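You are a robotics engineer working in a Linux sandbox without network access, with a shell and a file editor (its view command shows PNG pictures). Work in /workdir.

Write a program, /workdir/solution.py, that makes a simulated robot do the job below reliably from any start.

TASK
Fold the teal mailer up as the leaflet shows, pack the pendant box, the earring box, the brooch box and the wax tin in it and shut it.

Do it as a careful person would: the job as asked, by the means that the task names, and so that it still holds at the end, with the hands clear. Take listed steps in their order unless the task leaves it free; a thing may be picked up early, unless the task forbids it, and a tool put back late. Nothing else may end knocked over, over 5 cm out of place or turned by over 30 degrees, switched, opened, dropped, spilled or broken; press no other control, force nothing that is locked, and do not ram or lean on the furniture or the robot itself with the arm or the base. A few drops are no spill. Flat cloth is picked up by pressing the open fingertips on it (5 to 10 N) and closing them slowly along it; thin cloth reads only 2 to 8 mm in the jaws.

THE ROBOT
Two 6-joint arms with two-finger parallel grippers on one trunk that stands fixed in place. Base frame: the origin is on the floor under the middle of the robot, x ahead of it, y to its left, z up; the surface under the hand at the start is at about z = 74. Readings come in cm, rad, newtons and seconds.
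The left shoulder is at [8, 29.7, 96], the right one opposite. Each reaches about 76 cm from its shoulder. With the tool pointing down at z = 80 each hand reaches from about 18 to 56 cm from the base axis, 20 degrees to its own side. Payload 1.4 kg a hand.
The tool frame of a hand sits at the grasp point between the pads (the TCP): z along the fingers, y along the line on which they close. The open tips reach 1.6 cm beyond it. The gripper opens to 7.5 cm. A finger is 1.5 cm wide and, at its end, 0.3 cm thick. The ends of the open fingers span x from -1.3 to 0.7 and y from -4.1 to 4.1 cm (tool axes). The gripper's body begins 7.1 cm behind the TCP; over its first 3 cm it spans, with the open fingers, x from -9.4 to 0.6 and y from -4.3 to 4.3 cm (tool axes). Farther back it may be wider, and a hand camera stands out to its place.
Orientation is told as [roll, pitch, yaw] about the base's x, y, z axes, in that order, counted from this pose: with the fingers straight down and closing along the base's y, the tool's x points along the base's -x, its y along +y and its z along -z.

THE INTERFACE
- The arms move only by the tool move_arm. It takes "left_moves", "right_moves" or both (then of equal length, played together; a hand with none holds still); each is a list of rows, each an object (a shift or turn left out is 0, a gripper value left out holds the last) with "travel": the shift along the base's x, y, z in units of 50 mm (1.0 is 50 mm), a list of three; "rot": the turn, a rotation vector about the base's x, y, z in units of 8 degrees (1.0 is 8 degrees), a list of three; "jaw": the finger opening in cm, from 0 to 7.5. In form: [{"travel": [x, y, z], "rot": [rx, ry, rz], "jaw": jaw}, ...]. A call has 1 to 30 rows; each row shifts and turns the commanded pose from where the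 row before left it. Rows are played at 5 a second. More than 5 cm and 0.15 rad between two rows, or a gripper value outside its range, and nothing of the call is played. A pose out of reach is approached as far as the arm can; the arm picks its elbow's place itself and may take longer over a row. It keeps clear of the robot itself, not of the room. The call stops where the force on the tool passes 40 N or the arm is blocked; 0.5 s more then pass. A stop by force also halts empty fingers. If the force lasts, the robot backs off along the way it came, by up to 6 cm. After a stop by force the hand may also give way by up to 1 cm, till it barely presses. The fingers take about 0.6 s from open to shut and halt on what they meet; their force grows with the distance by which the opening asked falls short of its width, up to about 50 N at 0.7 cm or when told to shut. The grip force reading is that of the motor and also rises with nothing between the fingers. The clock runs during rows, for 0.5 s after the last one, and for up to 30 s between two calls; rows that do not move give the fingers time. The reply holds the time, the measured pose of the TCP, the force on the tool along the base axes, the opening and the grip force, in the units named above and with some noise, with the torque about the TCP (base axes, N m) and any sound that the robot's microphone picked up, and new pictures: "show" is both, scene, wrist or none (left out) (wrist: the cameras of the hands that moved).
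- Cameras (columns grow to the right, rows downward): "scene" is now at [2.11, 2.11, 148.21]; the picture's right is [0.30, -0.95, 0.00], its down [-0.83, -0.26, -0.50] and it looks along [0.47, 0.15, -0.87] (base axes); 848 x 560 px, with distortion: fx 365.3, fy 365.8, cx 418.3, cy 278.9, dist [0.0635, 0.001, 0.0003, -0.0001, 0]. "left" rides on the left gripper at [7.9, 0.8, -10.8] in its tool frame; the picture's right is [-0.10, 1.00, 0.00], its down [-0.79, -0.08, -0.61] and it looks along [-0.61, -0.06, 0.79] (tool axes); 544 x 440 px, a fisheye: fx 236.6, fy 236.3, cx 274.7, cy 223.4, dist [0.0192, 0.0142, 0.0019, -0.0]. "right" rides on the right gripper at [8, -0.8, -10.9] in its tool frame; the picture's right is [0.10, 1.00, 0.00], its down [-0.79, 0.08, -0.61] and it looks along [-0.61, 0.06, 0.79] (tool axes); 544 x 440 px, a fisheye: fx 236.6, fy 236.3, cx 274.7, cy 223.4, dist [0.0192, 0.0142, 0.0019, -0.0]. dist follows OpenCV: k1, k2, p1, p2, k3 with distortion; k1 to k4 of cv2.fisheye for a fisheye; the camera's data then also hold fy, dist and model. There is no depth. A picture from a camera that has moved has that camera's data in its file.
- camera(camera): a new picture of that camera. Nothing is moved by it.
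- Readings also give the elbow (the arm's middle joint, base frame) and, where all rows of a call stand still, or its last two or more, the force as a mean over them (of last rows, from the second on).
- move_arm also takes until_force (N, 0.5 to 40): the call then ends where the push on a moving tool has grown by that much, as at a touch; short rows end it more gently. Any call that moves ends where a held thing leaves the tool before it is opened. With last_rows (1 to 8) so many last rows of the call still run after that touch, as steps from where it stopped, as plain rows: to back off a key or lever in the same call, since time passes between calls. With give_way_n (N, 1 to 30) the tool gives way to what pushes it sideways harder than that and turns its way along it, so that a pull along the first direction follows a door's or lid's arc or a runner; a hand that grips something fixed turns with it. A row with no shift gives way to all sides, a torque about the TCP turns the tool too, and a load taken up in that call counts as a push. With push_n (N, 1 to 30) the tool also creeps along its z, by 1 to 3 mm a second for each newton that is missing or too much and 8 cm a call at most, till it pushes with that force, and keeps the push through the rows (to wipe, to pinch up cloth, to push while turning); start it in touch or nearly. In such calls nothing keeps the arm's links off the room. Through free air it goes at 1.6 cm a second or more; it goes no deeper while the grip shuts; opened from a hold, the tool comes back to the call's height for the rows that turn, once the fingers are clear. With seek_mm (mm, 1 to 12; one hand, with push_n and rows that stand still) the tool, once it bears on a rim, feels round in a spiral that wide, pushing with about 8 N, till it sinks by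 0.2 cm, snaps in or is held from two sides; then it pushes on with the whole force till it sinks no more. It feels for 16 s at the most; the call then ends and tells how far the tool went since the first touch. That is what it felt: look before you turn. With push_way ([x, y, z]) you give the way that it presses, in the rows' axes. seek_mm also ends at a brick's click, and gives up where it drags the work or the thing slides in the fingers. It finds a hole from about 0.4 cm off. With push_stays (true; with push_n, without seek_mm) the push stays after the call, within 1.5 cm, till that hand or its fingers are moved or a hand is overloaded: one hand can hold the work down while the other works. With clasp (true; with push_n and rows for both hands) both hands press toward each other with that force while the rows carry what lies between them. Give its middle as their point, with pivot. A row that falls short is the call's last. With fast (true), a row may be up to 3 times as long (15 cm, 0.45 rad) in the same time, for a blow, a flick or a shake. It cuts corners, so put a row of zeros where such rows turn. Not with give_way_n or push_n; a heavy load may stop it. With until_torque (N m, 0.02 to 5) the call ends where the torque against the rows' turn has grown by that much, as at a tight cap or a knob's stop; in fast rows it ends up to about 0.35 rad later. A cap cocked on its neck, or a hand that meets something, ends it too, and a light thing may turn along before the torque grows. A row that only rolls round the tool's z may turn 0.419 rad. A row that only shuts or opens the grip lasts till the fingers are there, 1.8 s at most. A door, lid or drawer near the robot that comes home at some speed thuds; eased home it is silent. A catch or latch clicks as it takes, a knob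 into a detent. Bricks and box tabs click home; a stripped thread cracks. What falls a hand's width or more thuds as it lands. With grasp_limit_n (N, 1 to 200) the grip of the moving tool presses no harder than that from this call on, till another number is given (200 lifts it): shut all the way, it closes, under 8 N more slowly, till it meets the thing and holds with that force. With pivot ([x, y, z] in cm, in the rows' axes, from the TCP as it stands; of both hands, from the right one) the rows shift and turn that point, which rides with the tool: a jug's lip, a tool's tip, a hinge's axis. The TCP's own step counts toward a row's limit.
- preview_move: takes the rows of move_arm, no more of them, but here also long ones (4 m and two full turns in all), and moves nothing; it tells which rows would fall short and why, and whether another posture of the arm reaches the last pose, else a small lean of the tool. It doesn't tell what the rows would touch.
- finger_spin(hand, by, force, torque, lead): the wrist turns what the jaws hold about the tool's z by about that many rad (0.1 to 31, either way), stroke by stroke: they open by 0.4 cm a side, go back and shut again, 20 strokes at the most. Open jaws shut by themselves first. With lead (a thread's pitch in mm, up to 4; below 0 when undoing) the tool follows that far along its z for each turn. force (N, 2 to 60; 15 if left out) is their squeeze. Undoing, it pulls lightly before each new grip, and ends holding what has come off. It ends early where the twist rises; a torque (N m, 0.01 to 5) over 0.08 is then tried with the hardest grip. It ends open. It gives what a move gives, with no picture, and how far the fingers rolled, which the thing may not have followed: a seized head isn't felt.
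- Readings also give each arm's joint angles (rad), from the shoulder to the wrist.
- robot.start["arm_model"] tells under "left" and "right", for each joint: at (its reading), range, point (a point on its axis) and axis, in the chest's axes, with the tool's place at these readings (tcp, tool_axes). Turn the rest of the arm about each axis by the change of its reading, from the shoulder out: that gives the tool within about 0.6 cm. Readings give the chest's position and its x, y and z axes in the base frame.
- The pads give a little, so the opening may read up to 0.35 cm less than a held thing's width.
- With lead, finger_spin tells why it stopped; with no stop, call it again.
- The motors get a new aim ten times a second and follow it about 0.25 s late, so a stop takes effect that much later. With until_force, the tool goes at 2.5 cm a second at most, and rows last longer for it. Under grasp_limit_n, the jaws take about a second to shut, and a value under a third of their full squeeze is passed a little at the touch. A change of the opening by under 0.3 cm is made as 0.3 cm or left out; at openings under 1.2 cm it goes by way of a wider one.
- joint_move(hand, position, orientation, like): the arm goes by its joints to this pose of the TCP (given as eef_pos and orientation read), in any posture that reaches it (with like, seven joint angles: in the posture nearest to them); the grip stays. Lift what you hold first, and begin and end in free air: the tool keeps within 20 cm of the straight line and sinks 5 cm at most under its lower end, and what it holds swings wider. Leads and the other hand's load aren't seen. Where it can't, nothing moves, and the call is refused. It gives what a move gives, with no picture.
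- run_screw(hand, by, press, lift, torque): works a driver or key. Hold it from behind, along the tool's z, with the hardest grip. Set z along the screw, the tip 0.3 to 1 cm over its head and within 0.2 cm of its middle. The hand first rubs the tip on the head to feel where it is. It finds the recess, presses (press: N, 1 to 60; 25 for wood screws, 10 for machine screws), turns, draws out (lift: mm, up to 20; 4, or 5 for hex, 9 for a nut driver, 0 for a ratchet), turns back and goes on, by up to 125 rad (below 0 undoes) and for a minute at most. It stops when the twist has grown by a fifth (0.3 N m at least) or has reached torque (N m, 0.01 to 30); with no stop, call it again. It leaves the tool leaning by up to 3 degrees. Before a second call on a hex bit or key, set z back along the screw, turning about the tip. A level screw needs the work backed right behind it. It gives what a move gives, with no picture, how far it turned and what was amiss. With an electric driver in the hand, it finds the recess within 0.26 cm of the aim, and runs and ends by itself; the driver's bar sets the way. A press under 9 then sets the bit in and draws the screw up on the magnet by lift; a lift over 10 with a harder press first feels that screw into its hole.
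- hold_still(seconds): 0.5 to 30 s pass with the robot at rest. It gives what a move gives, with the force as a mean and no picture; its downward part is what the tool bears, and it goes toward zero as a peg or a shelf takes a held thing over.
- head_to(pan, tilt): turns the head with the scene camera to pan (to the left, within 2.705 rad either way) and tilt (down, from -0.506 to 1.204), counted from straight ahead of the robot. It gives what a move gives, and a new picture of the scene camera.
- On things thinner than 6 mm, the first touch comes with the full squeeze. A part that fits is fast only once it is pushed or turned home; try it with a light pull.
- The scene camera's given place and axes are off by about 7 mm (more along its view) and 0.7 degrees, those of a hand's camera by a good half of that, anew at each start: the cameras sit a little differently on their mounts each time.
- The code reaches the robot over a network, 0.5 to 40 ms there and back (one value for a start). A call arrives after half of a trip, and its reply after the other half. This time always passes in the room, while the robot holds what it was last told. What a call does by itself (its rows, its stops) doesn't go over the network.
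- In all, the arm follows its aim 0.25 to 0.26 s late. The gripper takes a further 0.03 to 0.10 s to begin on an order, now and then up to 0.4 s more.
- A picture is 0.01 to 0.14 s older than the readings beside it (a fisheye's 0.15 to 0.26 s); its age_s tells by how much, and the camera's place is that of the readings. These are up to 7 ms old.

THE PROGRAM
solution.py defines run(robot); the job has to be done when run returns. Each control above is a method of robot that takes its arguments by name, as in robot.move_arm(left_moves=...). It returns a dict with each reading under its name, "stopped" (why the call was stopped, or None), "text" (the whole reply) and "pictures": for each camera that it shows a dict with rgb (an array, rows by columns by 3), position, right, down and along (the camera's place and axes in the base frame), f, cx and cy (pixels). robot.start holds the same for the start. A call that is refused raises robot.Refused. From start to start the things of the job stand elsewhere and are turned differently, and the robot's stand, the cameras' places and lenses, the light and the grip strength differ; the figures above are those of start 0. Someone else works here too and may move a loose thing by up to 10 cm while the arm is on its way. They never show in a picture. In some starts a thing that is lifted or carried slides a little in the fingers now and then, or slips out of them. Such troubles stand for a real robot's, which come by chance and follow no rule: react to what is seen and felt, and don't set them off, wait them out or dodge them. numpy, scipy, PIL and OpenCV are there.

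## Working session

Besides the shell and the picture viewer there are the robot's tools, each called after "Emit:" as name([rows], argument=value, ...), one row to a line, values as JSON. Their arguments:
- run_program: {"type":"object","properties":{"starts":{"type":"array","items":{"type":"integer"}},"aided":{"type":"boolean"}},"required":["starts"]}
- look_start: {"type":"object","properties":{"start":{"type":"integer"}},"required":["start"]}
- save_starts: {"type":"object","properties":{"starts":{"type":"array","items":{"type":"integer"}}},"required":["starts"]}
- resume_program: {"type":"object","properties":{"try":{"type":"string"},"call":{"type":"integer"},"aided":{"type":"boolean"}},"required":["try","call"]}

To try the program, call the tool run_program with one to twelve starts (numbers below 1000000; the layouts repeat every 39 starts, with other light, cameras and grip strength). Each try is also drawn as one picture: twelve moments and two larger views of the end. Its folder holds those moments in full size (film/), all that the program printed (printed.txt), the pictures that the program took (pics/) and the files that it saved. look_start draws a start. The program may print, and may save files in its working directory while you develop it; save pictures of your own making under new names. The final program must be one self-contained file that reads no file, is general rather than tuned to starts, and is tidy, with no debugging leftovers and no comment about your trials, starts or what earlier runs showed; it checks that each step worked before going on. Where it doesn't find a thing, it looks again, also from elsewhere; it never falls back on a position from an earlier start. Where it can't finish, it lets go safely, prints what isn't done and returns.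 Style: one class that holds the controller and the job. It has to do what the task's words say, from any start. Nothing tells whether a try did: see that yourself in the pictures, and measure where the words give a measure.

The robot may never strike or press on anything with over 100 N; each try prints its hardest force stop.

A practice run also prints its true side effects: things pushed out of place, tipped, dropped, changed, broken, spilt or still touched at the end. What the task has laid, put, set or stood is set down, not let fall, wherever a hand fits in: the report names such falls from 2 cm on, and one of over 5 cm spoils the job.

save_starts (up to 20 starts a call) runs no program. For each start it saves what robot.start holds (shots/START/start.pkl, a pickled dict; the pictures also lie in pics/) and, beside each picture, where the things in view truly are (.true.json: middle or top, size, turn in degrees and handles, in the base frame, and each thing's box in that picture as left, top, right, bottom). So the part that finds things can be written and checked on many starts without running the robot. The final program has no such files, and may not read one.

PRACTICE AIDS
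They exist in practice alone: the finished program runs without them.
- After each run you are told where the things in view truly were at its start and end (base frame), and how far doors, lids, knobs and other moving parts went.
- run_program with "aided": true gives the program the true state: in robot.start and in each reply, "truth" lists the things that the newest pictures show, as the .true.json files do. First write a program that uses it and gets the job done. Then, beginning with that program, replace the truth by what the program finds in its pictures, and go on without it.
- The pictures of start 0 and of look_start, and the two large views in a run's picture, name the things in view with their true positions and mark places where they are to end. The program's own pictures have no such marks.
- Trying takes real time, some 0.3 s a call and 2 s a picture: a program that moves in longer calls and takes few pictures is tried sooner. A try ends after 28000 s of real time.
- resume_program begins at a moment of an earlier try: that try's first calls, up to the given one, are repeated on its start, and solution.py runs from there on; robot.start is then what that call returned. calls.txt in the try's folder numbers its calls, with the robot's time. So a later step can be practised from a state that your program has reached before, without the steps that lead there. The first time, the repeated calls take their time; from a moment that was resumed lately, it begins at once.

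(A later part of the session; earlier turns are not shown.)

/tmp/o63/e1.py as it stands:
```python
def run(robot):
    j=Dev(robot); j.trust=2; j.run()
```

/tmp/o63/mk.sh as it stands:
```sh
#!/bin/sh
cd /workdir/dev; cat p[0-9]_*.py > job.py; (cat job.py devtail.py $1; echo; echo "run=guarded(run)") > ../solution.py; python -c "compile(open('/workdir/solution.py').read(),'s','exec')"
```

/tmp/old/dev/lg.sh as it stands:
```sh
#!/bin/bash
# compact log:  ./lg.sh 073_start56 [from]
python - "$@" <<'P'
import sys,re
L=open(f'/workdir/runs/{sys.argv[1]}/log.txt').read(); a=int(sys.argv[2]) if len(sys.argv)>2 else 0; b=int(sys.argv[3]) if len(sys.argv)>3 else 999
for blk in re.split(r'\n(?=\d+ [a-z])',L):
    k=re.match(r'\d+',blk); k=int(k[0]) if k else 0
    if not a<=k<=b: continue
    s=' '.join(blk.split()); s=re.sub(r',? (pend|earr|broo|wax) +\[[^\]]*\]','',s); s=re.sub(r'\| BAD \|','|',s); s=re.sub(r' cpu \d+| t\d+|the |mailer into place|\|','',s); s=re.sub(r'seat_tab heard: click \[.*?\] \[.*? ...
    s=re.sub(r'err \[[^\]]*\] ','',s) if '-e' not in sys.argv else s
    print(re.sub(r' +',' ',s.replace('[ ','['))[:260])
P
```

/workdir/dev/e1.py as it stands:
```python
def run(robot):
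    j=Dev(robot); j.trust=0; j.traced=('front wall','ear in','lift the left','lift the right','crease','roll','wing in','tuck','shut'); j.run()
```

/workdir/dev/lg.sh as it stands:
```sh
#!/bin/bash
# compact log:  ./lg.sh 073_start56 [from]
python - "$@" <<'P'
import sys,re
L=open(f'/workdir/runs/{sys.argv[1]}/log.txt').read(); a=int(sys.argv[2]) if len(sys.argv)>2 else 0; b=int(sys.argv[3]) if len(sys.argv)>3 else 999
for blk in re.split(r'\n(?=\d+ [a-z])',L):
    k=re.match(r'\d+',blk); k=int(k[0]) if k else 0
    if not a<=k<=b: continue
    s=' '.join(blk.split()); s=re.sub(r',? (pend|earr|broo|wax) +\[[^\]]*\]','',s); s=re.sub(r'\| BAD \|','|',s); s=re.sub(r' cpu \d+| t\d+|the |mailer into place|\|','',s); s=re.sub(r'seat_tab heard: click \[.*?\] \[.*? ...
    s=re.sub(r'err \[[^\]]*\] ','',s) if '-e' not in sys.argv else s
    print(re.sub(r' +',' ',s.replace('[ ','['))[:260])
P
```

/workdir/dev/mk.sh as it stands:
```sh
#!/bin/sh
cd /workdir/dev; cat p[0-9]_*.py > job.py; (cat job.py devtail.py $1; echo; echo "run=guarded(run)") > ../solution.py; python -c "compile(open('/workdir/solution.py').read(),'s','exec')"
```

Emit:
resume_program(try="126_start244", call=621, aided=true)

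```text
start 244: the program ran to its end; ended at 1181 s after 63 calls; force stops 0; side effects: none; picture: runs/128_start244/film.png
truly, at the start (base frame, cm): teal mailer middle [33.6, 9.9, 74.1], turned 158.0 degrees; pendant box middle [53.7, 29.0, 74.9], turned -126.0 degrees; teal mailer inside top [33.4, 9.5, 74.3], turned 158.0 degrees; earring box middle [46.3, -23.9, 74.9], turned 99.0 degrees; brooch box middle [48.8, -12.9, 74.9], turned 111.0 degrees; wax tin middle [44.8, 27.0, 74.8], turned 160.0 degrees; teal mailer left lid wing middle [36.7, -8.1, 74.1], turned to 0.0 degrees (shut 90.0, open 0.0); teal mailer lid middle [27.8, -4.4, 74.1], turned to -0.0 degrees (shut 90.0, open 0.0); teal mailer tuck flap middle [25.1, -11.2, 74.1], turned to -0.0 degrees (shut 90.0, open 0.0); teal mailer left back ear middle [40.7, -1.2, 74.1], turned to 0.0 degrees (shut 90.0, open 0.0); teal mailer back wall middle [30.7, 2.6, 74.1], turned to -0.0 degrees (shut 90.0, open 0.0); teal mailer right lid wing middle [18.9, -0.9, 74.1], turned to 0.0 degrees (shut 90.0, open 0.0); teal mailer right front ear middle [26.5, 21.0, 74.1], turned to -0.0 degrees (shut 90.0, open 0.0); teal mailer left outer wall middle [44.3, 5.6, 74.1], turned to -0.0 degrees (shut 90.0, open 0.0); teal mailer right back ear middle [20.8, 6.8, 74.1], turned to 0.0 degrees (shut 90.0, open 0.0); teal mailer right outer wall middle [22.9, 14.2, 74.1], turned to -0.0 degrees (shut 90.0, open 0.0)
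truly, at the end (base frame, cm): teal mailer middle [42.1, -0.7, 74.1], turned -91.0 degrees; pendant box middle [44.5, 1.8, 75.2], turned -92.0 degrees; teal mailer inside top [42.5, -0.7, 74.3], turned -91.0 degrees; earring box middle [48.8, -30.9, 74.9], turned 89.0 degrees; brooch box middle [39.0, -30.9, 74.9], turned 89.0 degrees; wax tin middle [37.5, 36.6, 74.8], turned 159.0 degrees; teal mailer right lid wing middle [46.7, -10.3, 84.5], turned to 16.1 degrees (shut 90.0, open 0.0); teal mailer right wall top middle [41.9, -9.2, 79.4], turned to 91.7 degrees (shut 90.0, open 0.0); teal mailer left lid wing middle [47.7, 8.8, 84.5], turned to 0.1 degrees (shut 90.0, open 0.0); teal mailer left wall top middle [42.4, 7.9, 79.4], turned to 93.7 degrees (shut 90.0, open 0.0); teal mailer right outer wall middle [41.9, -9.5, 76.8], turned to 89.5 degrees (shut 90.0, open 0.0); teal mailer right inner wall middle [41.9, -8.8, 76.9], turned to 87.5 degrees (shut 90.0, open 0.0); teal mailer left outer wall middle [42.4, 8.2, 76.8], turned to 89.5 degrees (shut 90.0, open 0.0); teal mailer left inner wall middle [42.3, 7.5, 76.8], turned to 85.5 degrees (shut 90.0, open 0.0); teal mailer tuck flap middle [47.6, -0.8, 91.7], turned to -0.7 degrees (shut 90.0, open 0.0); teal mailer front wall middle [37.0, -0.5, 76.8], turned to 89.3 degrees (shut 90.0, open 0.0)
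truly, parts that move: teal mailer left lid wing turns from 90 (shut) to 0 (open) degrees: 0 at the start, 0 to 0.1 on the way, 0.1 at the end; teal mailer lid turns from 90 (shut) to 0 (open) degrees: -0 at the start, -0.4 to -0 on the way, -0.4 at the end; teal mailer tuck flap turns from 90 (shut) to 0 (open) degrees: -0 at the start, -0.8 to -0 on the way, -0.7 at the end; teal mailer left back ear turns from 90 (shut) to 0 (open) degrees: 0 at the start, 0 to 0 on the way, 0 at the end; teal mailer back wall turns from 90 (shut) to 0 (open) degrees: -0 at the start, -0 to 89.3 on the way, 89.3 at the end; teal mailer right lid wing turns from 90 (shut) to 0 (open) degrees: 0 at the start, 0 to 16.1 on the way, 16.1 at the end; teal mailer right front ear turns from 90 (shut) to 0 (open) degrees: -0 at the start, -0 to 89.4 on the way, 89.4 at the end; teal mailer left outer wall turns from 90 (shut) to 0 (open) degrees: -0 at the start, -0 to 90 on the way, 89.5 at the end
126_start244/s30
Not done: pack the earring box, and all that follows it (stop here).
```

Emit:
resume_program(try="126_start244", call=527, aided=true)

```text
start 244: the program ran to its end; ended at 1076 s after 61 calls; force stops 0; side effects: none; picture: runs/129_start244/film.png
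truly, at the start (base frame, cm): teal mailer middle [33.6, 9.9, 74.1], turned 158.0 degrees; pendant box middle [53.7, 29.0, 74.9], turned -126.0 degrees; teal mailer inside top [33.4, 9.5, 74.3], turned 158.0 degrees; earring box middle [46.3, -23.9, 74.9], turned 99.0 degrees; brooch box middle [48.8, -12.9, 74.9], turned 111.0 degrees; wax tin middle [44.8, 27.0, 74.8], turned 160.0 degrees; teal mailer left lid wing middle [36.7, -8.1, 74.1], turned to 0.0 degrees (shut 90.0, open 0.0); teal mailer lid middle [27.8, -4.4, 74.1], turned to -0.0 degrees (shut 90.0, open 0.0); teal mailer tuck flap middle [25.1, -11.2, 74.1], turned to -0.0 degrees (shut 90.0, open 0.0); teal mailer left back ear middle [40.7, -1.2, 74.1], turned to 0.0 degrees (shut 90.0, open 0.0); teal mailer back wall middle [30.7, 2.6, 74.1], turned to -0.0 degrees (shut 90.0, open 0.0); teal mailer right lid wing middle [18.9, -0.9, 74.1], turned to 0.0 degrees (shut 90.0, open 0.0); teal mailer right front ear middle [26.5, 21.0, 74.1], turned to -0.0 degrees (shut 90.0, open 0.0); teal mailer left outer wall middle [44.3, 5.6, 74.1], turned to -0.0 degrees (shut 90.0, open 0.0); teal mailer right back ear middle [20.8, 6.8, 74.1], turned to 0.0 degrees (shut 90.0, open 0.0); teal mailer right outer wall middle [22.9, 14.2, 74.1], turned to -0.0 degrees (shut 90.0, open 0.0)
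truly, at the end (base frame, cm): teal mailer middle [42.3, -1.0, 74.1], turned -92.0 degrees; pendant box middle [44.7, 1.4, 75.2], turned -94.0 degrees; teal mailer inside top [42.7, -1.0, 74.3], turned -92.0 degrees; earring box middle [48.8, -30.9, 74.9], turned 89.0 degrees; brooch box middle [39.0, -30.9, 74.9], turned 89.0 degrees; wax tin middle [37.5, 36.6, 74.8], turned 159.0 degrees; teal mailer right lid wing middle [46.7, -10.7, 84.5], turned to 16.2 degrees (shut 90.0, open 0.0); teal mailer right wall top middle [42.0, -9.5, 79.4], turned to 92.9 degrees (shut 90.0, open 0.0); teal mailer left lid wing middle [47.9, 8.4, 84.5], turned to 0.2 degrees (shut 90.0, open 0.0); teal mailer right outer wall middle [42.0, -9.8, 76.8], turned to 89.5 degrees (shut 90.0, open 0.0); teal mailer left wall top middle [42.6, 7.5, 79.4], turned to 94.3 degrees (shut 90.0, open 0.0); teal mailer right inner wall middle [42.0, -9.1, 76.8], turned to 86.3 degrees (shut 90.0, open 0.0); teal mailer left outer wall middle [42.6, 7.9, 76.8], turned to 89.5 degrees (shut 90.0, open 0.0); teal mailer left inner wall middle [42.5, 7.2, 76.8], turned to 84.9 degrees (shut 90.0, open 0.0); teal mailer tuck flap middle [47.8, -1.2, 91.7], turned to -0.8 degrees (shut 90.0, open 0.0); teal mailer front wall middle [37.1, -0.8, 76.8], turned to 89.3 degrees (shut 90.0, open 0.0)
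truly, parts that move: teal mailer left lid wing turns from 90 (shut) to 0 (open) degrees: 0 at the start, 0 to 0.2 on the way, 0.2 at the end; teal mailer lid turns from 90 (shut) to 0 (open) degrees: -0 at the start, -0.6 to 13.8 on the way, -0.6 at the end; teal mailer tuck flap turns from 90 (shut) to 0 (open) degrees: -0 at the start, -2 to 0.4 on the way, -0.8 at the end; teal mailer left back ear turns from 90 (shut) to 0 (open) degrees: 0 at the start, -7.2 to 139.4 on the way, 89.4 at the end; teal mailer back wall turns from 90 (shut) to 0 (open) degrees: -0 at the start, -0.1 to 89.3 on the way, 89.3 at the end; teal mailer right lid wing turns from 90 (shut) to 0 (open) degrees: 0 at the start, 0 to 36.9 on the way, 16.2 at the end; teal mailer right front ear turns from 90 (shut) to 0 (open) degrees: -0 at the start, -14 to 138.5 on the way, 89.4 at the end; teal mailer left outer wall turns from 90 (shut) to 0 (open) degrees: -0 at the start, -0 to 90.4 on the way, 89.5 at the end
126_start244/s28
Not done: pack the earring box, and all that follows it (stop here).
```

```bash
cd /workdir/dev; ./lg.sh 128_start244; ./lg.sh 129_start244
```

```text
31 roll left wall in #1 [653] click [660] P[41.2 -0.7 -1.2] Ltop=90 Linner=89 BAD Ltop 96/90, Rtop 101/92 fit 0.000
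32 press left tab home #1 [668] P[41.2 -0.6 -1.1] Ltop=95 Linner=85 BAD Rtop 101/92 fit 0.000
33 pack pendant box wrist pendant box was [52.5 29.3 55.3] got [52.3 29.5 54.5] true [52.4 29. -125.4] [684] P[41.3 -0.6 -1.1] back=90? BAD Rtop 101/92 fit 0.000
29 roll left wall in [557] click [564] P[41.3 -0.8 -1.7] LfrontE=89 LbackE=89 Louter=90 Ltop=81 Linner=98 BAD Ltop 93/81, Rtop 99/93, Linner 88/98 fit 0.000
30 press left tab home [572] P[41.3 -0.9 -1.6] Ltop=94 Linner=85 BAD Rtop 98/93 fit 0.000
31 pack pendant box wrist pendant box was [52.5 29.3 55.1] got [52.3 29.6 56.7] true [52.4 29. -125.4] [588] P[41.4 -0.9 -1.6] back=90? BAD Rtop 98/93 fit 0.000
```

```bash
cd /workdir/dev; ./mk.sh e1.py; cp job.py ../solution.py; cp job.py ../bak/sol_130.py; tar czf ../bak/dev_130.tgz *.py *.sh; python -m pyflakes job.py 2>&1 | head; awk 'length>125' job.py; wc job.py
```

```text
python3.13: No module named pyflakes
 1714 12191 96224 job.py
```

Emit:
run_program(starts=[251,252,253,254,255,256,257,258,259,260,261,262])

```text
start 251: the program ran to its end; ended at 1375 s after 632 calls; force stops 0; side effects: none; picture: runs/130_start251/film.png
truly, at the start (base frame, cm): teal mailer middle [28.9, 11.1, 74.1], turned -119.0 degrees; pendant box middle [22.5, 32.2, 74.9], turned 115.0 degrees; teal mailer inside top [29.2, 10.9, 74.3], turned -119.0 degrees; earring box middle [42.9, -29.2, 74.9], turned -37.0 degrees; brooch box middle [32.9, -21.6, 74.9], turned 106.0 degrees; wax tin middle [29.9, 33.5, 74.8], turned -177.0 degrees; teal mailer left inner wall middle [37.2, 26.4, 74.1], turned to -0.0 degrees (shut 90.0, open 0.0); teal mailer right back ear middle [30.5, -1.9, 74.1], turned to 0.0 degrees (shut 90.0, open 0.0); teal mailer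 right outer wall middle [23.4, 1.0, 74.1], turned to -0.0 degrees (shut 90.0, open 0.0); teal mailer right wall top middle [22.0, -1.6, 74.1], turned to -0.0 degrees (shut 90.0, open 0.0); teal mailer left wall top middle [35.8, 23.9, 74.1], turned to -0.0 degrees (shut 90.0, open 0.0); teal mailer right inner wall middle [20.6, -4.1, 74.1], turned to -0.0 degrees (shut 90.0, open 0.0); teal mailer left outer wall middle [34.4, 21.2, 74.1], turned to -0.0 degrees (shut 90.0, open 0.0); teal mailer left front ear middle [27.3, 24.2, 74.1], turned to -0.0 degrees (shut 90.0, open 0.0); teal mailer right front ear middle [17.0, 5.4, 74.1], turned to -0.0 degrees (shut 90.0, open 0.0); teal mailer right lid wing middle [37.9, -4.7, 74.1], turned to 0.0 degrees (shut 90.0, open 0.0)
truly, at the end (base frame, cm): teal mailer left wall top middle [41.2, 7.4, 79.4], turned to 93.8 degrees (shut 90.0, open 0.0); teal mailer right wall top middle [41.2, -9.6, 79.4], turned to 92.9 degrees (shut 90.0, open 0.0); teal mailer left outer wall middle [41.2, 7.8, 76.8], turned to 89.5 degrees (shut 90.0, open 0.0); teal mailer right outer wall middle [41.2, -9.9, 76.8], turned to 89.5 degrees (shut 90.0, open 0.0); teal mailer left inner wall middle [41.2, 7.1, 76.8], turned to 85.4 degrees (shut 90.0, open 0.0); teal mailer left lid wing middle [41.3, 6.7, 77.3], turned to 88.8 degrees (shut 90.0, open 0.0); teal mailer right inner wall middle [41.2, -9.2, 76.8], turned to 86.3 degrees (shut 90.0, open 0.0); teal mailer right lid wing middle [41.3, -8.8, 77.3], turned to 88.8 degrees (shut 90.0, open 0.0); teal mailer front wall middle [36.0, -1.1, 76.8], turned to 89.1 degrees (shut 90.0, open 0.0); teal mailer lid middle [41.3, -1.1, 79.2], turned to 91.3 degrees (shut 90.0, open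 0.0); teal mailer back wall middle [46.3, -1.1, 76.8], turned to 91.3 degrees (shut 90.0, open 0.0)
truly, parts that move: teal mailer left inner wall turns from 90 (shut) to 0 (open) degrees: -0 at the start, -3.2 to 105.9 on the way, 85.4 at the end; teal mailer right back ear turns from 90 (shut) to 0 (open) degrees: 0 at the start, -1.1 to 135.4 on the way, 89.4 at the end; teal mailer right outer wall turns from 90 (shut) to 0 (open) degrees: -0 at the start, -0 to 90.5 on the way, 89.5 at the end; teal mailer right wall top turns from 90 (shut) to 0 (open) degrees: -0 at the start, -0.1 to 105.5 on the way, 92.9 at the end; teal mailer left wall top turns from 90 (shut) to 0 (open) degrees: -0 at the start, -0.2 to 104.7 on the way, 93.8 at the end; teal mailer right inner wall turns from 90 (shut) to 0 (open) degrees: -0 at the start, -3.3 to 109.1 on the way, 86.3 at the end; teal mailer left outer wall turns from 90 (shut) to 0 (open) degrees: -0 at the start, -0 to 90.5 on the way, 89.5 at the end; teal mailer left front ear turns from 90 (shut) to 0 (open) degrees: -0 at the start, -17 to 140.9 on the way, 89.4 at the end
While trying to lay the things ready: the jaws missed the wax tin.
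The mailer is folded, packed and shut.

start 252: the program ran to its end; ended at 1373 s after 632 calls; force stops 0; side effects: none; picture: runs/130_start252/film.png
truly, at the start (base frame, cm): teal mailer middle [44.3, -3.0, 74.1], turned -78.0 degrees; pendant box middle [49.3, 19.7, 74.9], turned 70.0 degrees; teal mailer inside top [44.7, -2.9, 74.3], turned -78.0 degrees; earring box middle [69.6, -16.2, 74.9], turned -169.0 degrees; brooch box middle [72.5, -34.2, 74.9], turned 2.0 degrees; wax tin middle [65.4, 15.3, 74.8], turned 79.0 degrees; teal mailer front wall middle [36.7, -4.5, 74.1], turned to 0.0 degrees (shut 90.0, open 0.0); teal mailer right front ear middle [39.0, -15.0, 74.1], turned to -0.0 degrees (shut 90.0, open 0.0); teal mailer left front ear middle [34.7, 6.0, 74.1], turned to -0.0 degrees (shut 90.0, open 0.0); teal mailer right outer wall middle [46.7, -14.2, 74.1], turned to -0.0 degrees (shut 90.0, open 0.0); teal mailer right wall top middle [47.3, -17.2, 74.1], turned to -0.0 degrees (shut 90.0, open 0.0); teal mailer right inner wall middle [47.9, -20.0, 74.1], turned to -0.0 degrees (shut 90.0, open 0.0); teal mailer left outer wall middle [42.0, 8.3, 74.1], turned to -0.0 degrees (shut 90.0, open 0.0); teal mailer left wall top middle [41.4, 11.2, 74.1], turned to -0.0 degrees (shut 90.0, open 0.0); teal mailer back wall middle [52.0, -1.4, 74.1], turned to -0.0 degrees (shut 90.0, open 0.0); teal mailer right back ear middle [54.0, -11.9, 74.1], turned to 0.0 degrees (shut 90.0, open 0.0)
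truly, at the end (base frame, cm): teal mailer left wall top middle [42.5, 10.8, 79.5], turned to 90.1 degrees (shut 90.0, open 0.0); teal mailer left outer wall middle [42.5, 11.1, 76.8], turned to 89.5 degrees (shut 90.0, open 0.0); teal mailer left inner wall middle [42.5, 10.4, 76.9], turned to 89.2 degrees (shut 90.0, open 0.0); teal mailer left lid wing middle [42.6, 10.0, 77.3], turned to 88.8 degrees (shut 90.0, open 0.0); teal mailer right wall top middle [42.2, -6.2, 79.4], turned to 94.2 degrees (shut 90.0, open 0.0); teal mailer right outer wall middle [42.2, -6.6, 76.8], turned to 89.5 degrees (shut 90.0, open 0.0); teal mailer right inner wall middle [42.2, -5.8, 76.8], turned to 85.0 degrees (shut 90.0, open 0.0); teal mailer right lid wing middle [42.3, -5.4, 77.3], turned to 88.8 degrees (shut 90.0, open 0.0); teal mailer front wall middle [37.2, 2.4, 76.8], turned to 89.1 degrees (shut 90.0, open 0.0); teal mailer lid middle [42.4, 2.3, 79.2], turned to 91.2 degrees (shut 90.0, open 0.0); teal mailer back wall middle [47.5, 2.2, 76.8], turned to 91.4 degrees (shut 90.0, open 0.0)
truly, parts that move: teal mailer front wall turns from 90 (shut) to 0 (open) degrees: 0 at the start, 0 to 140.3 on the way, 89.1 at the end; teal mailer right front ear turns from 90 (shut) to 0 (open) degrees: -0 at the start, -11.8 to 142.5 on the way, 89.4 at the end; teal mailer left front ear turns from 90 (shut) to 0 (open) degrees: -0 at the start, -11.8 to 138 on the way, 89.4 at the end; teal mailer right outer wall turns from 90 (shut) to 0 (open) degrees: -0 at the start, -0 to 90.5 on the way, 89.5 at the end; teal mailer right wall top turns from 90 (shut) to 0 (open) degrees: -0 at the start, -0 to 107.9 on the way, 94.2 at the end; teal mailer right inner wall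 turns from 90 (shut) to 0 (open) degrees: -0 at the start, -3.7 to 105.8 on the way, 85 at the end; teal mailer left outer wall turns from 90 (shut) to 0 (open) degrees: -0 at the start, -0 to 90.5 on the way, 89.5 at the end; teal mailer left wall top turns from 90 (shut) to 0 (open) degrees: -0 at the start, -0 to 97.1 on the way, 90.1 at the end
The mailer is folded, packed and shut.

start 253: the program ran to its end; ended at 1389 s after 645 calls; force stops 0; side effects: none; picture: runs/130_start253/film.png
truly, at the start (base frame, cm): teal mailer middle [46.2, 3.3, 74.1], turned -65.0 degrees; pendant box middle [50.7, 24.5, 74.9], turned -162.0 degrees; teal mailer inside top [46.6, 3.4, 74.3], turned -65.0 degrees; earring box middle [51.5, -26.8, 74.9], turned 140.0 degrees; brooch box middle [61.1, -23.4, 74.9], turned -170.0 degrees; wax tin middle [59.7, 30.6, 74.8], turned 99.0 degrees; teal mailer right front ear middle [43.9, -9.7, 74.1], turned to -0.0 degrees (shut 90.0, open 0.0); teal mailer left inner wall middle [38.8, 19.0, 74.1], turned to -0.0 degrees (shut 90.0, open 0.0); teal mailer front wall middle [39.2, -0.1, 74.1], turned to 0.0 degrees (shut 90.0, open 0.0); teal mailer left wall top middle [40.1, 16.4, 74.1], turned to -0.0 degrees (shut 90.0, open 0.0); teal mailer left outer wall middle [41.3, 13.7, 74.1], turned to -0.0 degrees (shut 90.0, open 0.0); teal mailer left front ear middle [34.7, 9.7, 74.1], turned to -0.0 degrees (shut 90.0, open 0.0); teal mailer left back ear middle [48.6, 16.2, 74.1], turned to 0.0 degrees (shut 90.0, open 0.0); teal mailer right outer wall middle [51.1, -7.2, 74.1], turned to -0.0 degrees (shut 90.0, open 0.0); teal mailer right wall top middle [52.4, -9.9, 74.1], turned to -0.0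 degrees (shut 90.0, open 0.0); teal mailer right inner wall middle [53.6, -12.5, 74.1], turned to -0.0 degrees (shut 90.0, open 0.0)
truly, at the end (base frame, cm): teal mailer left wall top middle [42.2, 10.1, 79.4], turned to 92.2 degrees (shut 90.0, open 0.0); teal mailer left outer wall middle [42.2, 10.4, 76.8], turned to 89.5 degrees (shut 90.0, open 0.0); teal mailer left inner wall middle [42.3, 9.7, 76.9], turned to 87.0 degrees (shut 90.0, open 0.0); teal mailer left lid wing middle [42.3, 9.3, 77.3], turned to 88.8 degrees (shut 90.0, open 0.0); teal mailer right wall top middle [42.4, -7.0, 79.4], turned to 92.8 degrees (shut 90.0, open 0.0); teal mailer right outer wall middle [42.4, -7.3, 76.8], turned to 89.5 degrees (shut 90.0, open 0.0); teal mailer right inner wall middle [42.4, -6.6, 76.8], turned to 86.4 degrees (shut 90.0, open 0.0); teal mailer right lid wing middle [42.4, -6.2, 77.3], turned to 88.8 degrees (shut 90.0, open 0.0); teal mailer front wall middle [37.1, 1.5, 76.8], turned to 89.1 degrees (shut 90.0, open 0.0); teal mailer lid middle [42.4, 1.5, 79.2], turned to 91.3 degrees (shut 90.0, open 0.0)
truly, parts that move: teal mailer right front ear turns from 90 (shut) to 0 (open) degrees: -0 at the start, -23.8 to 145.7 on the way, 89.4 at the end; teal mailer left inner wall turns from 90 (shut) to 0 (open) degrees: -0 at the start, -3.6 to 108.3 on the way, 87 at the end; teal mailer front wall turns from 90 (shut) to 0 (open) degrees: 0 at the start, 0 to 144.8 on the way, 89.1 at the end; teal mailer left wall top turns from 90 (shut) to 0 (open) degrees: -0 at the start, -0 to 106.9 on the way, 92.2 at the end; teal mailer left outer wall turns from 90 (shut) to 0 (open) degrees: -0 at the start, -0 to 90.5 on the way, 89.5 at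 the end; teal mailer left front ear turns from 90 (shut) to 0 (open) degrees: -0 at the start, -23.8 to 139.2 on the way, 89.4 at the end; teal mailer left back ear turns from 90 (shut) to 0 (open) degrees: 0 at the start, -1.2 to 141 on the way, 89.4 at the end; teal mailer right outer wall turns from 90 (shut) to 0 (open) degrees: -0 at the start, -0 to 90.5 on the way, 89.5 at the end
While trying to lay the things ready: the jaws missed the wax tin.
While trying to lay the things ready: a move was cut short (stopped in row 2 (left hand): the held thing left the tool; the commanded pose is now the measured one).
The mailer is folded, packed and shut.

start 254: the program ran to its end; ended at 1230 s after 563 calls; force stops 0; side effects: none; picture: runs/130_start254/film.png
truly, at the start (base frame, cm): teal mailer middle [37.1, -6.4, 74.1], turned -100.0 degrees; pendant box middle [47.5, 18.0, 74.9], turned 100.0 degrees; teal mailer inside top [37.5, -6.5, 74.3], turned -100.0 degrees; earring box middle [53.0, -32.7, 74.9], turned 78.0 degrees; brooch box middle [46.4, -37.9, 74.9], turned -95.0 degrees; wax tin middle [54.7, 19.5, 74.8], turned 1.0 degrees; teal mailer right wall top middle [34.6, -20.7, 74.1], turned to -0.0 degrees (shut 90.0, open 0.0); teal mailer right outer wall middle [35.1, -17.7, 74.1], turned to -0.0 degrees (shut 90.0, open 0.0); teal mailer right inner wall middle [34.1, -23.5, 74.1], turned to -0.0 degrees (shut 90.0, open 0.0); teal mailer right front ear middle [27.7, -15.6, 74.1], turned to -0.0 degrees (shut 90.0, open 0.0); teal mailer right back ear middle [42.8, -18.3, 74.1], turned to 0.0 degrees (shut 90.0, open 0.0); teal mailer front wall middle [29.5, -5.1, 74.1], turned to 0.0 degrees (shut 90.0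, open 0.0); teal mailer back wall middle [44.8, -7.8, 74.1], turned to -0.0 degrees (shut 90.0, open 0.0); teal mailer right lid wing middle [50.7, -18.6, 74.1], turned to 0.0 degrees (shut 90.0, open 0.0); teal mailer lid middle [52.3, -9.1, 74.1], turned to -0.0 degrees (shut 90.0, open 0.0); teal mailer left outer wall middle [39.1, 4.9, 74.1], turned to -0.0 degrees (shut 90.0, open 0.0)
truly, at the end (base frame, cm): teal mailer left wall top middle [42.0, 8.4, 79.4], turned to 91.5 degrees (shut 90.0, open 0.0); teal mailer right wall top middle [42.4, -8.6, 79.4], turned to 92.8 degrees (shut 90.0, open 0.0); teal mailer left outer wall middle [42.0, 8.7, 76.8], turned to 89.5 degrees (shut 90.0, open 0.0); teal mailer left inner wall middle [42.0, 8.0, 76.9], turned to 87.8 degrees (shut 90.0, open 0.0); teal mailer right outer wall middle [42.4, -9.0, 76.8], turned to 89.5 degrees (shut 90.0, open 0.0); teal mailer right inner wall middle [42.3, -8.3, 76.8], turned to 86.4 degrees (shut 90.0, open 0.0); teal mailer right lid wing middle [42.4, -7.9, 77.3], turned to 88.8 degrees (shut 90.0, open 0.0); teal mailer front wall middle [37.0, -0.2, 76.8], turned to 89.1 degrees (shut 90.0, open 0.0); teal mailer lid middle [42.2, -0.1, 79.2], turned to 91.3 degrees (shut 90.0, open 0.0); teal mailer back wall middle [47.3, 0.0, 76.8], turned to 91.4 degrees (shut 90.0, open 0.0)
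truly, parts that move: teal mailer right wall top turns from 90 (shut) to 0 (open) degrees: -0 at the start, -0 to 102.8 on the way, 92.8 at the end; teal mailer right outer wall turns from 90 (shut) to 0 (open) degrees: -0 at the start, -0 to 90.5 on the way, 89.5 at the end; teal mailer right inner wall turns from 90 (shut) to 0 (open) degrees: -0 at the start, -0.9 to 110.4 on the way, 86.4 at the end; teal mailer right front ear turns from 90 (shut) to 0 (open) degrees: -0 at the start, -19.1 to 140.9 on the way, 89.4 at the end; teal mailer right back ear turns from 90 (shut) to 0 (open) degrees: 0 at the start, -7.1 to 138 on the way, 89.4 at the end; teal mailer front wall turns from 90 (shut) to 0 (open) degrees: 0 at the start, -0.1 to 143.1 on the way, 89.1 at the end; teal mailer back wall turns from 90 (shut) to 0 (open) degrees: -0 at the start, -0 to 91.5 on the way, 91.4 at the end; teal mailer right lid wing turns from 90 (shut) to 0 (open) degrees: 0 at the start, 0 to 143.2 on the way, 88.8 at the end
The mailer is folded, packed and shut.

start 255: the program ran to its end; ended at 1298 s after 595 calls; force stops 1, the hardest at 40 N; side effects: none; picture: runs/130_start255/film.png
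truly, at the start (base frame, cm): teal mailer middle [45.2, 7.0, 74.1], turned -126.0 degrees; pendant box middle [38.2, 22.6, 74.9], turned 39.0 degrees; teal mailer inside top [45.5, 6.7, 74.3], turned -126.0 degrees; earring box middle [48.8, -18.7, 74.9], turned -97.0 degrees; brooch box middle [42.6, -25.7, 74.9], turned 96.0 degrees; wax tin middle [44.8, 32.5, 74.8], turned -37.0 degrees; teal mailer right inner wall middle [35.0, -7.1, 74.1], turned to -0.0 degrees (shut 90.0, open 0.0); teal mailer right front ear middle [32.7, 2.8, 74.1], turned to -0.0 degrees (shut 90.0, open 0.0); teal mailer right wall top middle [36.7, -4.8, 74.1], turned to -0.0 degrees (shut 90.0, open 0.0); teal mailer front wall middle [38.9, 11.5, 74.1], turned to 0.0 degrees (shut 90.0, open 0.0); teal mailer left front ear middle [45.2, 20.1, 74.1], turned to -0.0 degrees (shut 90.0, open 0.0); teal mailer right outer wall middle [38.4, -2.4, 74.1], turned to -0.0 degrees (shut 90.0, open 0.0); teal mailer left outer wall middle [51.9, 16.3, 74.1], turned to -0.0 degrees (shut 90.0, open 0.0); teal mailer right back ear middle [45.1, -6.2, 74.1], turned to 0.0 degrees (shut 90.0, open 0.0); teal mailer left wall top middle [53.6, 18.7, 74.1], turned to -0.0 degrees (shut 90.0, open 0.0); teal mailer left inner wall middle [55.3, 21.1, 74.1], turned to -0.0 degrees (shut 90.0, open 0.0)
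truly, at the end (base frame, cm): teal mailer left wall top middle [42.3, 7.3, 79.4], turned to 93.6 degrees (shut 90.0, open 0.0); teal mailer right wall top middle [41.7, -9.7, 79.4], turned to 93.5 degrees (shut 90.0, open 0.0); teal mailer left outer wall middle [42.3, 7.7, 76.8], turned to 89.5 degrees (shut 90.0, open 0.0); teal mailer right outer wall middle [41.7, -10.0, 76.8], turned to 89.5 degrees (shut 90.0, open 0.0); teal mailer left inner wall middle [42.3, 6.9, 76.8], turned to 85.6 degrees (shut 90.0, open 0.0); teal mailer left lid wing middle [42.3, 6.5, 77.3], turned to 88.8 degrees (shut 90.0, open 0.0); teal mailer right inner wall middle [41.7, -9.3, 76.8], turned to 85.7 degrees (shut 90.0, open 0.0); teal mailer right lid wing middle [41.8, -8.9, 77.3], turned to 88.8 degrees (shut 90.0, open 0.0); teal mailer front wall middle [36.8, -1.0, 76.8], turned to 89.1 degrees (shut 90.0, open 0.0); teal mailer lid middle [42.0, -1.2, 79.2], turned to 91.3 degrees (shut 90.0, open 0.0); teal mailer back wall middle [47.1, -1.4, 76.8], turned to 91.4 degrees (shut 90.0, open 0.0)
truly, parts that move: teal mailer right inner wall turns from 90 (shut) to 0 (open) degrees: -0 at the start, -3.8 to 110 on the way, 85.7 at the end; teal mailer right front ear turns from 90 (shut) to 0 (open) degrees: -0 at the start, -23.4 to 140.4 on the way, 89.4 at the end; teal mailer right wall top turns from 90 (shut) to 0 (open) degrees: -0 at the start, -0.1 to 107.5 on the way, 93.5 at the end; teal mailer front wall turns from 90 (shut) to 0 (open) degrees: 0 at the start, 0 to 144.7 on the way, 89.1 at the end; teal mailer left front ear turns from 90 (shut) to 0 (open) degrees: -0 at the start, -23.4 to 148.5 on the way, 89.4 at the end; teal mailer right outer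 wall turns from 90 (shut) to 0 (open) degrees: -0 at the start, -0 to 90.5 on the way, 89.5 at the end; teal mailer left outer wall turns from 90 (shut) to 0 (open) degrees: -0 at the start, -0 to 90.5 on the way, 89.5 at the end; teal mailer right back ear turns from 90 (shut) to 0 (open) degrees: 0 at the start, -1.2 to 137.8 on the way, 89.4 at the end
While trying to lay the things ready: the pendant box is not where it was.
While trying to raise the front wall: a move was cut short (stopped in row 16 (right hand): the force on the tool passed its limit at 40 N (the readings are from after the stop); the commanded pose is now the measured one).
The mailer is folded, packed and shut.

start 256: the program ran to its end; ended at 1374 s after 626 calls; force stops 0; side effects: none; picture: runs/130_start256/film.png
truly, at the start (base frame, cm): teal mailer middle [30.1, -8.2, 74.1], turned -119.0 degrees; pendant box middle [59.4, 13.1, 74.9], turned -78.0 degrees; teal mailer inside top [30.4, -8.4, 74.3], turned -119.0 degrees; earring box middle [30.3, -30.0, 74.9], turned -106.0 degrees; brooch box middle [46.1, -34.0, 74.9], turned 160.0 degrees; wax tin middle [45.9, 13.2, 74.8], turned -96.0 degrees; teal mailer right back ear middle [31.7, -21.3, 74.1], turned to 0.0 degrees (shut 90.0, open 0.0); teal mailer right lid wing middle [39.1, -24.1, 74.1], turned to 0.0 degrees (shut 90.0, open 0.0); teal mailer right outer wall middle [24.6, -18.4, 74.1], turned to -0.0 degrees (shut 90.0, open 0.0); teal mailer right wall top middle [23.2, -21.0, 74.1], turned to -0.0 degrees (shut 90.0, open 0.0); teal mailer right inner wall middle [21.8, -23.5, 74.1], turned to -0.0 degrees (shut 90.0, open 0.0); teal mailer back wall middle [37.0, -12.0, 74.1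], turned to -0.0 degrees (shut 90.0, open 0.0); teal mailer lid middle [43.7, -15.6, 74.1], turned to -0.0 degrees (shut 90.0, open 0.0); teal mailer right front ear middle [18.2, -14.0, 74.1], turned to -0.0 degrees (shut 90.0, open 0.0); teal mailer tuck flap middle [50.1, -19.1, 74.1], turned to -0.0 degrees (shut 90.0, open 0.0); teal mailer front wall middle [23.3, -4.5, 74.1], turned to 0.0 degrees (shut 90.0, open 0.0)
truly, at the end (base frame, cm): teal mailer left wall top middle [40.9, 8.8, 79.4], turned to 92.9 degrees (shut 90.0, open 0.0); teal mailer right wall top middle [41.3, -8.3, 79.4], turned to 94.0 degrees (shut 90.0, open 0.0); teal mailer left outer wall middle [40.9, 9.1, 76.8], turned to 89.5 degrees (shut 90.0, open 0.0); teal mailer right outer wall middle [41.3, -8.6, 76.8], turned to 89.5 degrees (shut 90.0, open 0.0); teal mailer left inner wall middle [41.0, 8.4, 76.8], turned to 86.3 degrees (shut 90.0, open 0.0); teal mailer left lid wing middle [41.0, 8.0, 77.3], turned to 88.8 degrees (shut 90.0, open 0.0); teal mailer right inner wall middle [41.3, -7.9, 76.8], turned to 85.2 degrees (shut 90.0, open 0.0); teal mailer right lid wing middle [41.3, -7.5, 77.3], turned to 88.8 degrees (shut 90.0, open 0.0); teal mailer front wall middle [35.9, 0.1, 76.8], turned to 89.1 degrees (shut 90.0, open 0.0); teal mailer lid middle [41.1, 0.2, 79.2], turned to 91.2 degrees (shut 90.0, open 0.0)
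truly, parts that move: teal mailer right back ear turns from 90 (shut) to 0 (open) degrees: 0 at the start, -7.9 to 146.7 on the way, 89.4 at the end; teal mailer right lid wing turns from 90 (shut) to 0 (open) degrees: 0 at the start, 0 to 141.8 on the way, 88.8 at the end; teal mailer right outer wall turns from 90 (shut) to 0 (open) degrees: -0 at the start, -0.1 to 90.5 on the way, 89.5 at the end; teal mailer right wall top turns from 90 (shut) to 0 (open) degrees: -0 at the start, -0 to 105.7 on the way, 94 at the end; teal mailer right inner wall turns from 90 (shut) to 0 (open) degrees: -0 at the start, -1.8 to 109.2 on the way, 85.2 at the end; teal mailer back wall turns from 90 (shut) to 0 (open) degrees: -0 at the start, -0.1 to 91.5 on the way, 91.4 at the end; teal mailer lid turns from 90 (shut) to 0 (open) degrees: -0 at the start, -4.2 to 91.3 on the way, 91.2 at the end; teal mailer right front ear turns from 90 (shut) to 0 (open) degrees: -0 at the start, -16.3 to 145.2 on the way, 89.4 at the end
While trying to pack the earring box: the jaws missed the earring box.
The mailer is folded, packed and shut.

start 257: the program ran to its end; ended at 1231 s after 564 calls; force stops 0; side effects: none; picture: runs/130_start257/film.png
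truly, at the start (base frame, cm): teal mailer middle [34.3, -7.9, 74.1], turned -63.0 degrees; pendant box middle [52.7, 18.6, 74.9], turned 149.0 degrees; teal mailer inside top [34.6, -7.8, 74.3], turned -63.0 degrees; earring box middle [50.2, -28.3, 74.9], turned -82.0 degrees; brooch box middle [35.8, -34.6, 74.9], turned -32.0 degrees; wax tin middle [40.1, 14.9, 74.8], turned 71.0 degrees; teal mailer right front ear middle [32.3, -21.0, 74.1], turned to -0.0 degrees (shut 90.0, open 0.0); teal mailer right outer wall middle [39.5, -18.2, 74.1], turned to -0.0 degrees (shut 90.0, open 0.0); teal mailer right wall top middle [40.8, -20.9, 74.1], turned to -0.0 degrees (shut 90.0, open 0.0); teal mailer right inner wall middle [42.1, -23.4, 74.1], turned to -0.0 degrees (shut 90.0, open 0.0); teal mailer front wall middle [27.3, -11.5, 74.1], turned to 0.0 degrees (shut 90.0, open 0.0); teal mailer right back ear middle [45.9, -14.0, 74.1], turned to 0.0 degrees (shut 90.0, open 0.0); teal mailer back wall middle [41.2, -4.4, 74.1], turned to -0.0 degrees (shut 90.0, open 0.0); teal mailer left front ear middle [22.6, -1.9, 74.1], turned to -0.0 degrees (shut 90.0, open 0.0); teal mailer right lid wing middle [52.4, -9.5, 74.1], turned to 0.0 degrees (shut 90.0, open 0.0); teal mailer left outer wall middle [29.0, 2.3, 74.1], turned to -0.0 degrees (shut 90.0, open 0.0)
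truly, at the end (base frame, cm): teal mailer left wall top middle [41.3, 10.0, 79.4], turned to 92.0 degrees (shut 90.0, open 0.0); teal mailer left outer wall middle [41.3, 10.3, 76.8], turned to 89.5 degrees (shut 90.0, open 0.0); teal mailer left inner wall middle [41.3, 9.6, 76.9], turned to 87.2 degrees (shut 90.0, open 0.0); teal mailer left lid wing middle [41.3, 9.2, 77.3], turned to 88.8 degrees (shut 90.0, open 0.0); teal mailer right wall top middle [40.8, -7.1, 79.4], turned to 92.8 degrees (shut 90.0, open 0.0); teal mailer right outer wall middle [40.7, -7.4, 76.8], turned to 89.5 degrees (shut 90.0, open 0.0); teal mailer right inner wall middle [40.8, -6.7, 76.8], turned to 86.4 degrees (shut 90.0, open 0.0); teal mailer right lid wing middle [40.8, -6.3, 77.3], turned to 88.8 degrees (shut 90.0, open 0.0); teal mailer front wall middle [35.8, 1.6, 76.8], turned to 89.1 degrees (shut 90.0, open 0.0); teal mailer lid middle [41.0, 1.5, 79.2], turned to 91.2 degrees (shut 90.0, open 0.0); teal mailer back wall middle [46.1, 1.3, 76.8], turned to 91.4 degrees (shut 90.0, open 0.0)
truly, parts that move: teal mailer right front ear turns from 90 (shut) to 0 (open) degrees: -0 at the start, -9 to 142 on the way, 89.4 at the end; teal mailer right outer wall turns from 90 (shut) to 0 (open) degrees: -0 at the start, -0 to 90.5 on the way, 89.5 at the end; teal mailer right wall top turns from 90 (shut) to 0 (open) degrees: -0 at the start, -0 to 101.4 on the way, 92.8 at the end; teal mailer right inner wall turns from 90 (shut) to 0 (open) degrees: -0 at the start, -0.9 to 110.7 on the way, 86.4 at the end; teal mailer front wall turns from 90 (shut) to 0 (open) degrees: 0 at the start, 0 to 139 on the way, 89.1 at the end; teal mailer right back ear turns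 from 90 (shut) to 0 (open) degrees: 0 at the start, -6.9 to 136.6 on the way, 89.4 at the end; teal mailer back wall turns from 90 (shut) to 0 (open) degrees: -0 at the start, -0.1 to 91.5 on the way, 91.4 at the end; teal mailer left front ear turns from 90 (shut) to 0 (open) degrees: -0 at the start, -9 to 139.3 on the way, 89.4 at the end
While trying to pack the pendant box: the jaws missed the pendant box.
The mailer is folded, packed and shut.

start 258: the program ran to its end; ended at 1220 s after 571 calls; force stops 0; side effects: none; picture: runs/130_start258/film.png
truly, at the start (base frame, cm): teal mailer middle [35.1, 5.5, 74.1], turned -96.0 degrees; pendant box middle [50.3, 32.9, 74.9], turned 136.0 degrees; teal mailer inside top [35.5, 5.4, 74.3], turned -96.0 degrees; earring box middle [44.6, -25.2, 74.9], turned 145.0 degrees; brooch box middle [57.3, -12.5, 74.9], turned 22.0 degrees; wax tin middle [60.9, 15.6, 74.8], turned 94.0 degrees; teal mailer right wall top middle [33.5, -8.9, 74.1], turned to -0.0 degrees (shut 90.0, open 0.0); teal mailer right inner wall middle [33.2, -11.8, 74.1], turned to -0.0 degrees (shut 90.0, open 0.0); teal mailer right outer wall middle [33.9, -6.0, 74.1], turned to -0.0 degrees (shut 90.0, open 0.0); teal mailer right front ear middle [26.3, -4.3, 74.1], turned to -0.0 degrees (shut 90.0, open 0.0); teal mailer right back ear middle [41.6, -6.0, 74.1], turned to 0.0 degrees (shut 90.0, open 0.0); teal mailer left front ear middle [28.7, 17.0, 74.1], turned to -0.0 degrees (shut 90.0, open 0.0); teal mailer left outer wall middle [36.4, 16.9, 74.1], turned to -0.0 degrees (shut 90.0, open 0.0); teal mailer front wall middle [27.4, 6.3, 74.1], turned to 0.0 degrees (shut 90.0, open 0.0); teal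 mailer left wall top middle [36.7, 19.9, 74.1], turned to -0.0 degrees (shut 90.0, open 0.0); teal mailer back wall middle [42.9, 4.6, 74.1], turned to -0.0 degrees (shut 90.0, open 0.0)
truly, at the end (base frame, cm): teal mailer left wall top middle [40.2, 8.7, 79.4], turned to 93.8 degrees (shut 90.0, open 0.0); teal mailer right wall top middle [41.0, -8.3, 79.4], turned to 92.8 degrees (shut 90.0, open 0.0); teal mailer left outer wall middle [40.2, 9.1, 76.8], turned to 89.5 degrees (shut 90.0, open 0.0); teal mailer left inner wall middle [40.2, 8.4, 76.8], turned to 85.4 degrees (shut 90.0, open 0.0); teal mailer left lid wing middle [40.3, 8.0, 77.3], turned to 88.8 degrees (shut 90.0, open 0.0); teal mailer right outer wall middle [41.0, -8.6, 76.8], turned to 89.5 degrees (shut 90.0, open 0.0); teal mailer right inner wall middle [41.0, -7.9, 76.8], turned to 86.4 degrees (shut 90.0, open 0.0); teal mailer right lid wing middle [41.0, -7.5, 77.3], turned to 88.8 degrees (shut 90.0, open 0.0); teal mailer front wall middle [35.4, 0.0, 76.8], turned to 89.1 degrees (shut 90.0, open 0.0); teal mailer lid middle [40.6, 0.2, 79.2], turned to 91.3 degrees (shut 90.0, open 0.0); teal mailer back wall middle [45.7, 0.5, 76.8], turned to 91.3 degrees (shut 90.0, open 0.0)
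truly, parts that move: teal mailer right wall top turns from 90 (shut) to 0 (open) degrees: -0 at the start, -0 to 104.2 on the way, 92.8 at the end; teal mailer right inner wall turns from 90 (shut) to 0 (open) degrees: -0 at the start, -3.4 to 110.3 on the way, 86.4 at the end; teal mailer right outer wall turns from 90 (shut) to 0 (open) degrees: -0 at the start, -0 to 90.5 on the way, 89.5 at the end; teal mailer right front ear turns from 90 (shut) to 0 (open) degrees: -0 at the start, -16.4 to 139.3 on the way, 89.4 at the end; teal mailer right back ear turns from 90 (shut) to 0 (open) degrees: 0 at the start, -7.7 to 137.8 on the way, 89.4 at the end; teal mailer left front ear turns from 90 (shut) to 0 (open) degrees: -0 at the start, -16.4 to 138.5 on the way, 89.4 at the end; teal mailer left outer wall turns from 90 (shut) to 0 (open) degrees: -0 at the start, -0 to 90.5 on the way, 89.5 at the end; teal mailer front wall turns from 90 (shut) to 0 (open) degrees: 0 at the start, 0 to 142.1 on the way, 89.1 at the end
The mailer is folded, packed and shut.

start 259: the program ran to its end; ended at 1262 s after 584 calls; force stops 0; side effects: none; picture: runs/130_start259/film.png
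truly, at the start (base frame, cm): teal mailer middle [48.5, -7.5, 74.1], turned -120.0 degrees; pendant box middle [40.8, 12.9, 74.9], turned -33.0 degrees; teal mailer inside top [48.9, -7.7, 74.3], turned -120.0 degrees; earring box middle [53.0, -31.8, 74.9], turned 4.0 degrees; brooch box middle [65.1, -35.3, 74.9], turned 82.0 degrees; wax tin middle [63.5, 15.2, 74.8], turned -159.0 degrees; teal mailer right inner wall middle [39.9, -22.6, 74.1], turned to -0.0 degrees (shut 90.0, open 0.0); teal mailer right wall top middle [41.3, -20.0, 74.1], turned to -0.0 degrees (shut 90.0, open 0.0); teal mailer right outer wall middle [42.8, -17.4, 74.1], turned to -0.0 degrees (shut 90.0, open 0.0); teal mailer right front ear middle [36.5, -13.0, 74.1], turned to -0.0 degrees (shut 90.0, open 0.0); teal mailer right back ear middle [49.8, -20.6, 74.1], turned to 0.0 degrees (shut 90.0, open 0.0); teal mailer front wall middle [41.8, -3.6, 74.1], turned to 0.0 degrees (shut 90.0, open 0.0); teal mailer right lid wing middle [57.2, -23.5, 74.1], turned to 0.0 degrees (shut 90.0, open 0.0); teal mailer back wall middle [55.3, -11.3, 74.1], turned to -0.0 degrees (shut 90.0, open 0.0); teal mailer lid middle [61.9, -15.1, 74.1], turned to -0.0 degrees (shut 90.0, open 0.0); teal mailer left front ear middle [47.2, 5.7, 74.1], turned to -0.0 degrees (shut 90.0, open 0.0)
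truly, at the end (base frame, cm): teal mailer left wall top middle [40.1, 9.9, 79.4], turned to 92.4 degrees (shut 90.0, open 0.0); teal mailer left outer wall middle [40.0, 10.3, 76.8], turned to 89.5 degrees (shut 90.0, open 0.0); teal mailer left inner wall middle [40.1, 9.6, 76.9], turned to 86.8 degrees (shut 90.0, open 0.0); teal mailer left lid wing middle [40.1, 9.2, 77.3], turned to 88.8 degrees (shut 90.0, open 0.0); teal mailer right wall top middle [41.2, -7.1, 79.4], turned to 93.9 degrees (shut 90.0, open 0.0); teal mailer right outer wall middle [41.2, -7.4, 76.8], turned to 89.5 degrees (shut 90.0, open 0.0); teal mailer right inner wall middle [41.2, -6.7, 76.8], turned to 85.4 degrees (shut 90.0, open 0.0); teal mailer right lid wing middle [41.2, -6.3, 77.3], turned to 88.8 degrees (shut 90.0, open 0.0); teal mailer front wall middle [35.4, 1.1, 76.8], turned to 89.0 degrees (shut 90.0, open 0.0); teal mailer lid middle [40.7, 1.4, 79.3], turned to 90.7 degrees (shut 90.0, open 0.0); teal mailer back wall middle [45.7, 1.8, 76.8], turned to 91.4 degrees (shut 90.0, open 0.0)
truly, parts that move: teal mailer right inner wall turns from 90 (shut) to 0 (open) degrees: -0 at the start, -0.7 to 108.8 on the way, 85.4 at the end; teal mailer right wall top turns from 90 (shut) to 0 (open) degrees: -0 at the start, -0 to 104.2 on the way, 93.9 at the end; teal mailer right outer wall turns from 90 (shut) to 0 (open) degrees: -0 at the start, -0 to 90.5 on the way, 89.5 at the end; teal mailer right front ear turns from 90 (shut) to 0 (open) degrees: -0 at the start, -10.7 to 140.2 on the way, 89.4 at the end; teal mailer right back ear turns from 90 (shut) to 0 (open) degrees: 0 at the start, -7.5 to 138.7 on the way, 89.4 at the end; teal mailer front wall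 turns from 90 (shut) to 0 (open) degrees: 0 at the start, -0.1 to 139.8 on the way, 89 at the end; teal mailer right lid wing turns from 90 (shut) to 0 (open) degrees: 0 at the start, 0 to 142.9 on the way, 88.8 at the end; teal mailer back wall turns from 90 (shut) to 0 (open) degrees: -0 at the start, -0.1 to 91.5 on the way, 91.4 at the end
The mailer is folded, packed and shut.

start 260: the program ran to its end; ended at 1208 s after 564 calls; force stops 0; side effects: none; picture: runs/130_start260/film.png
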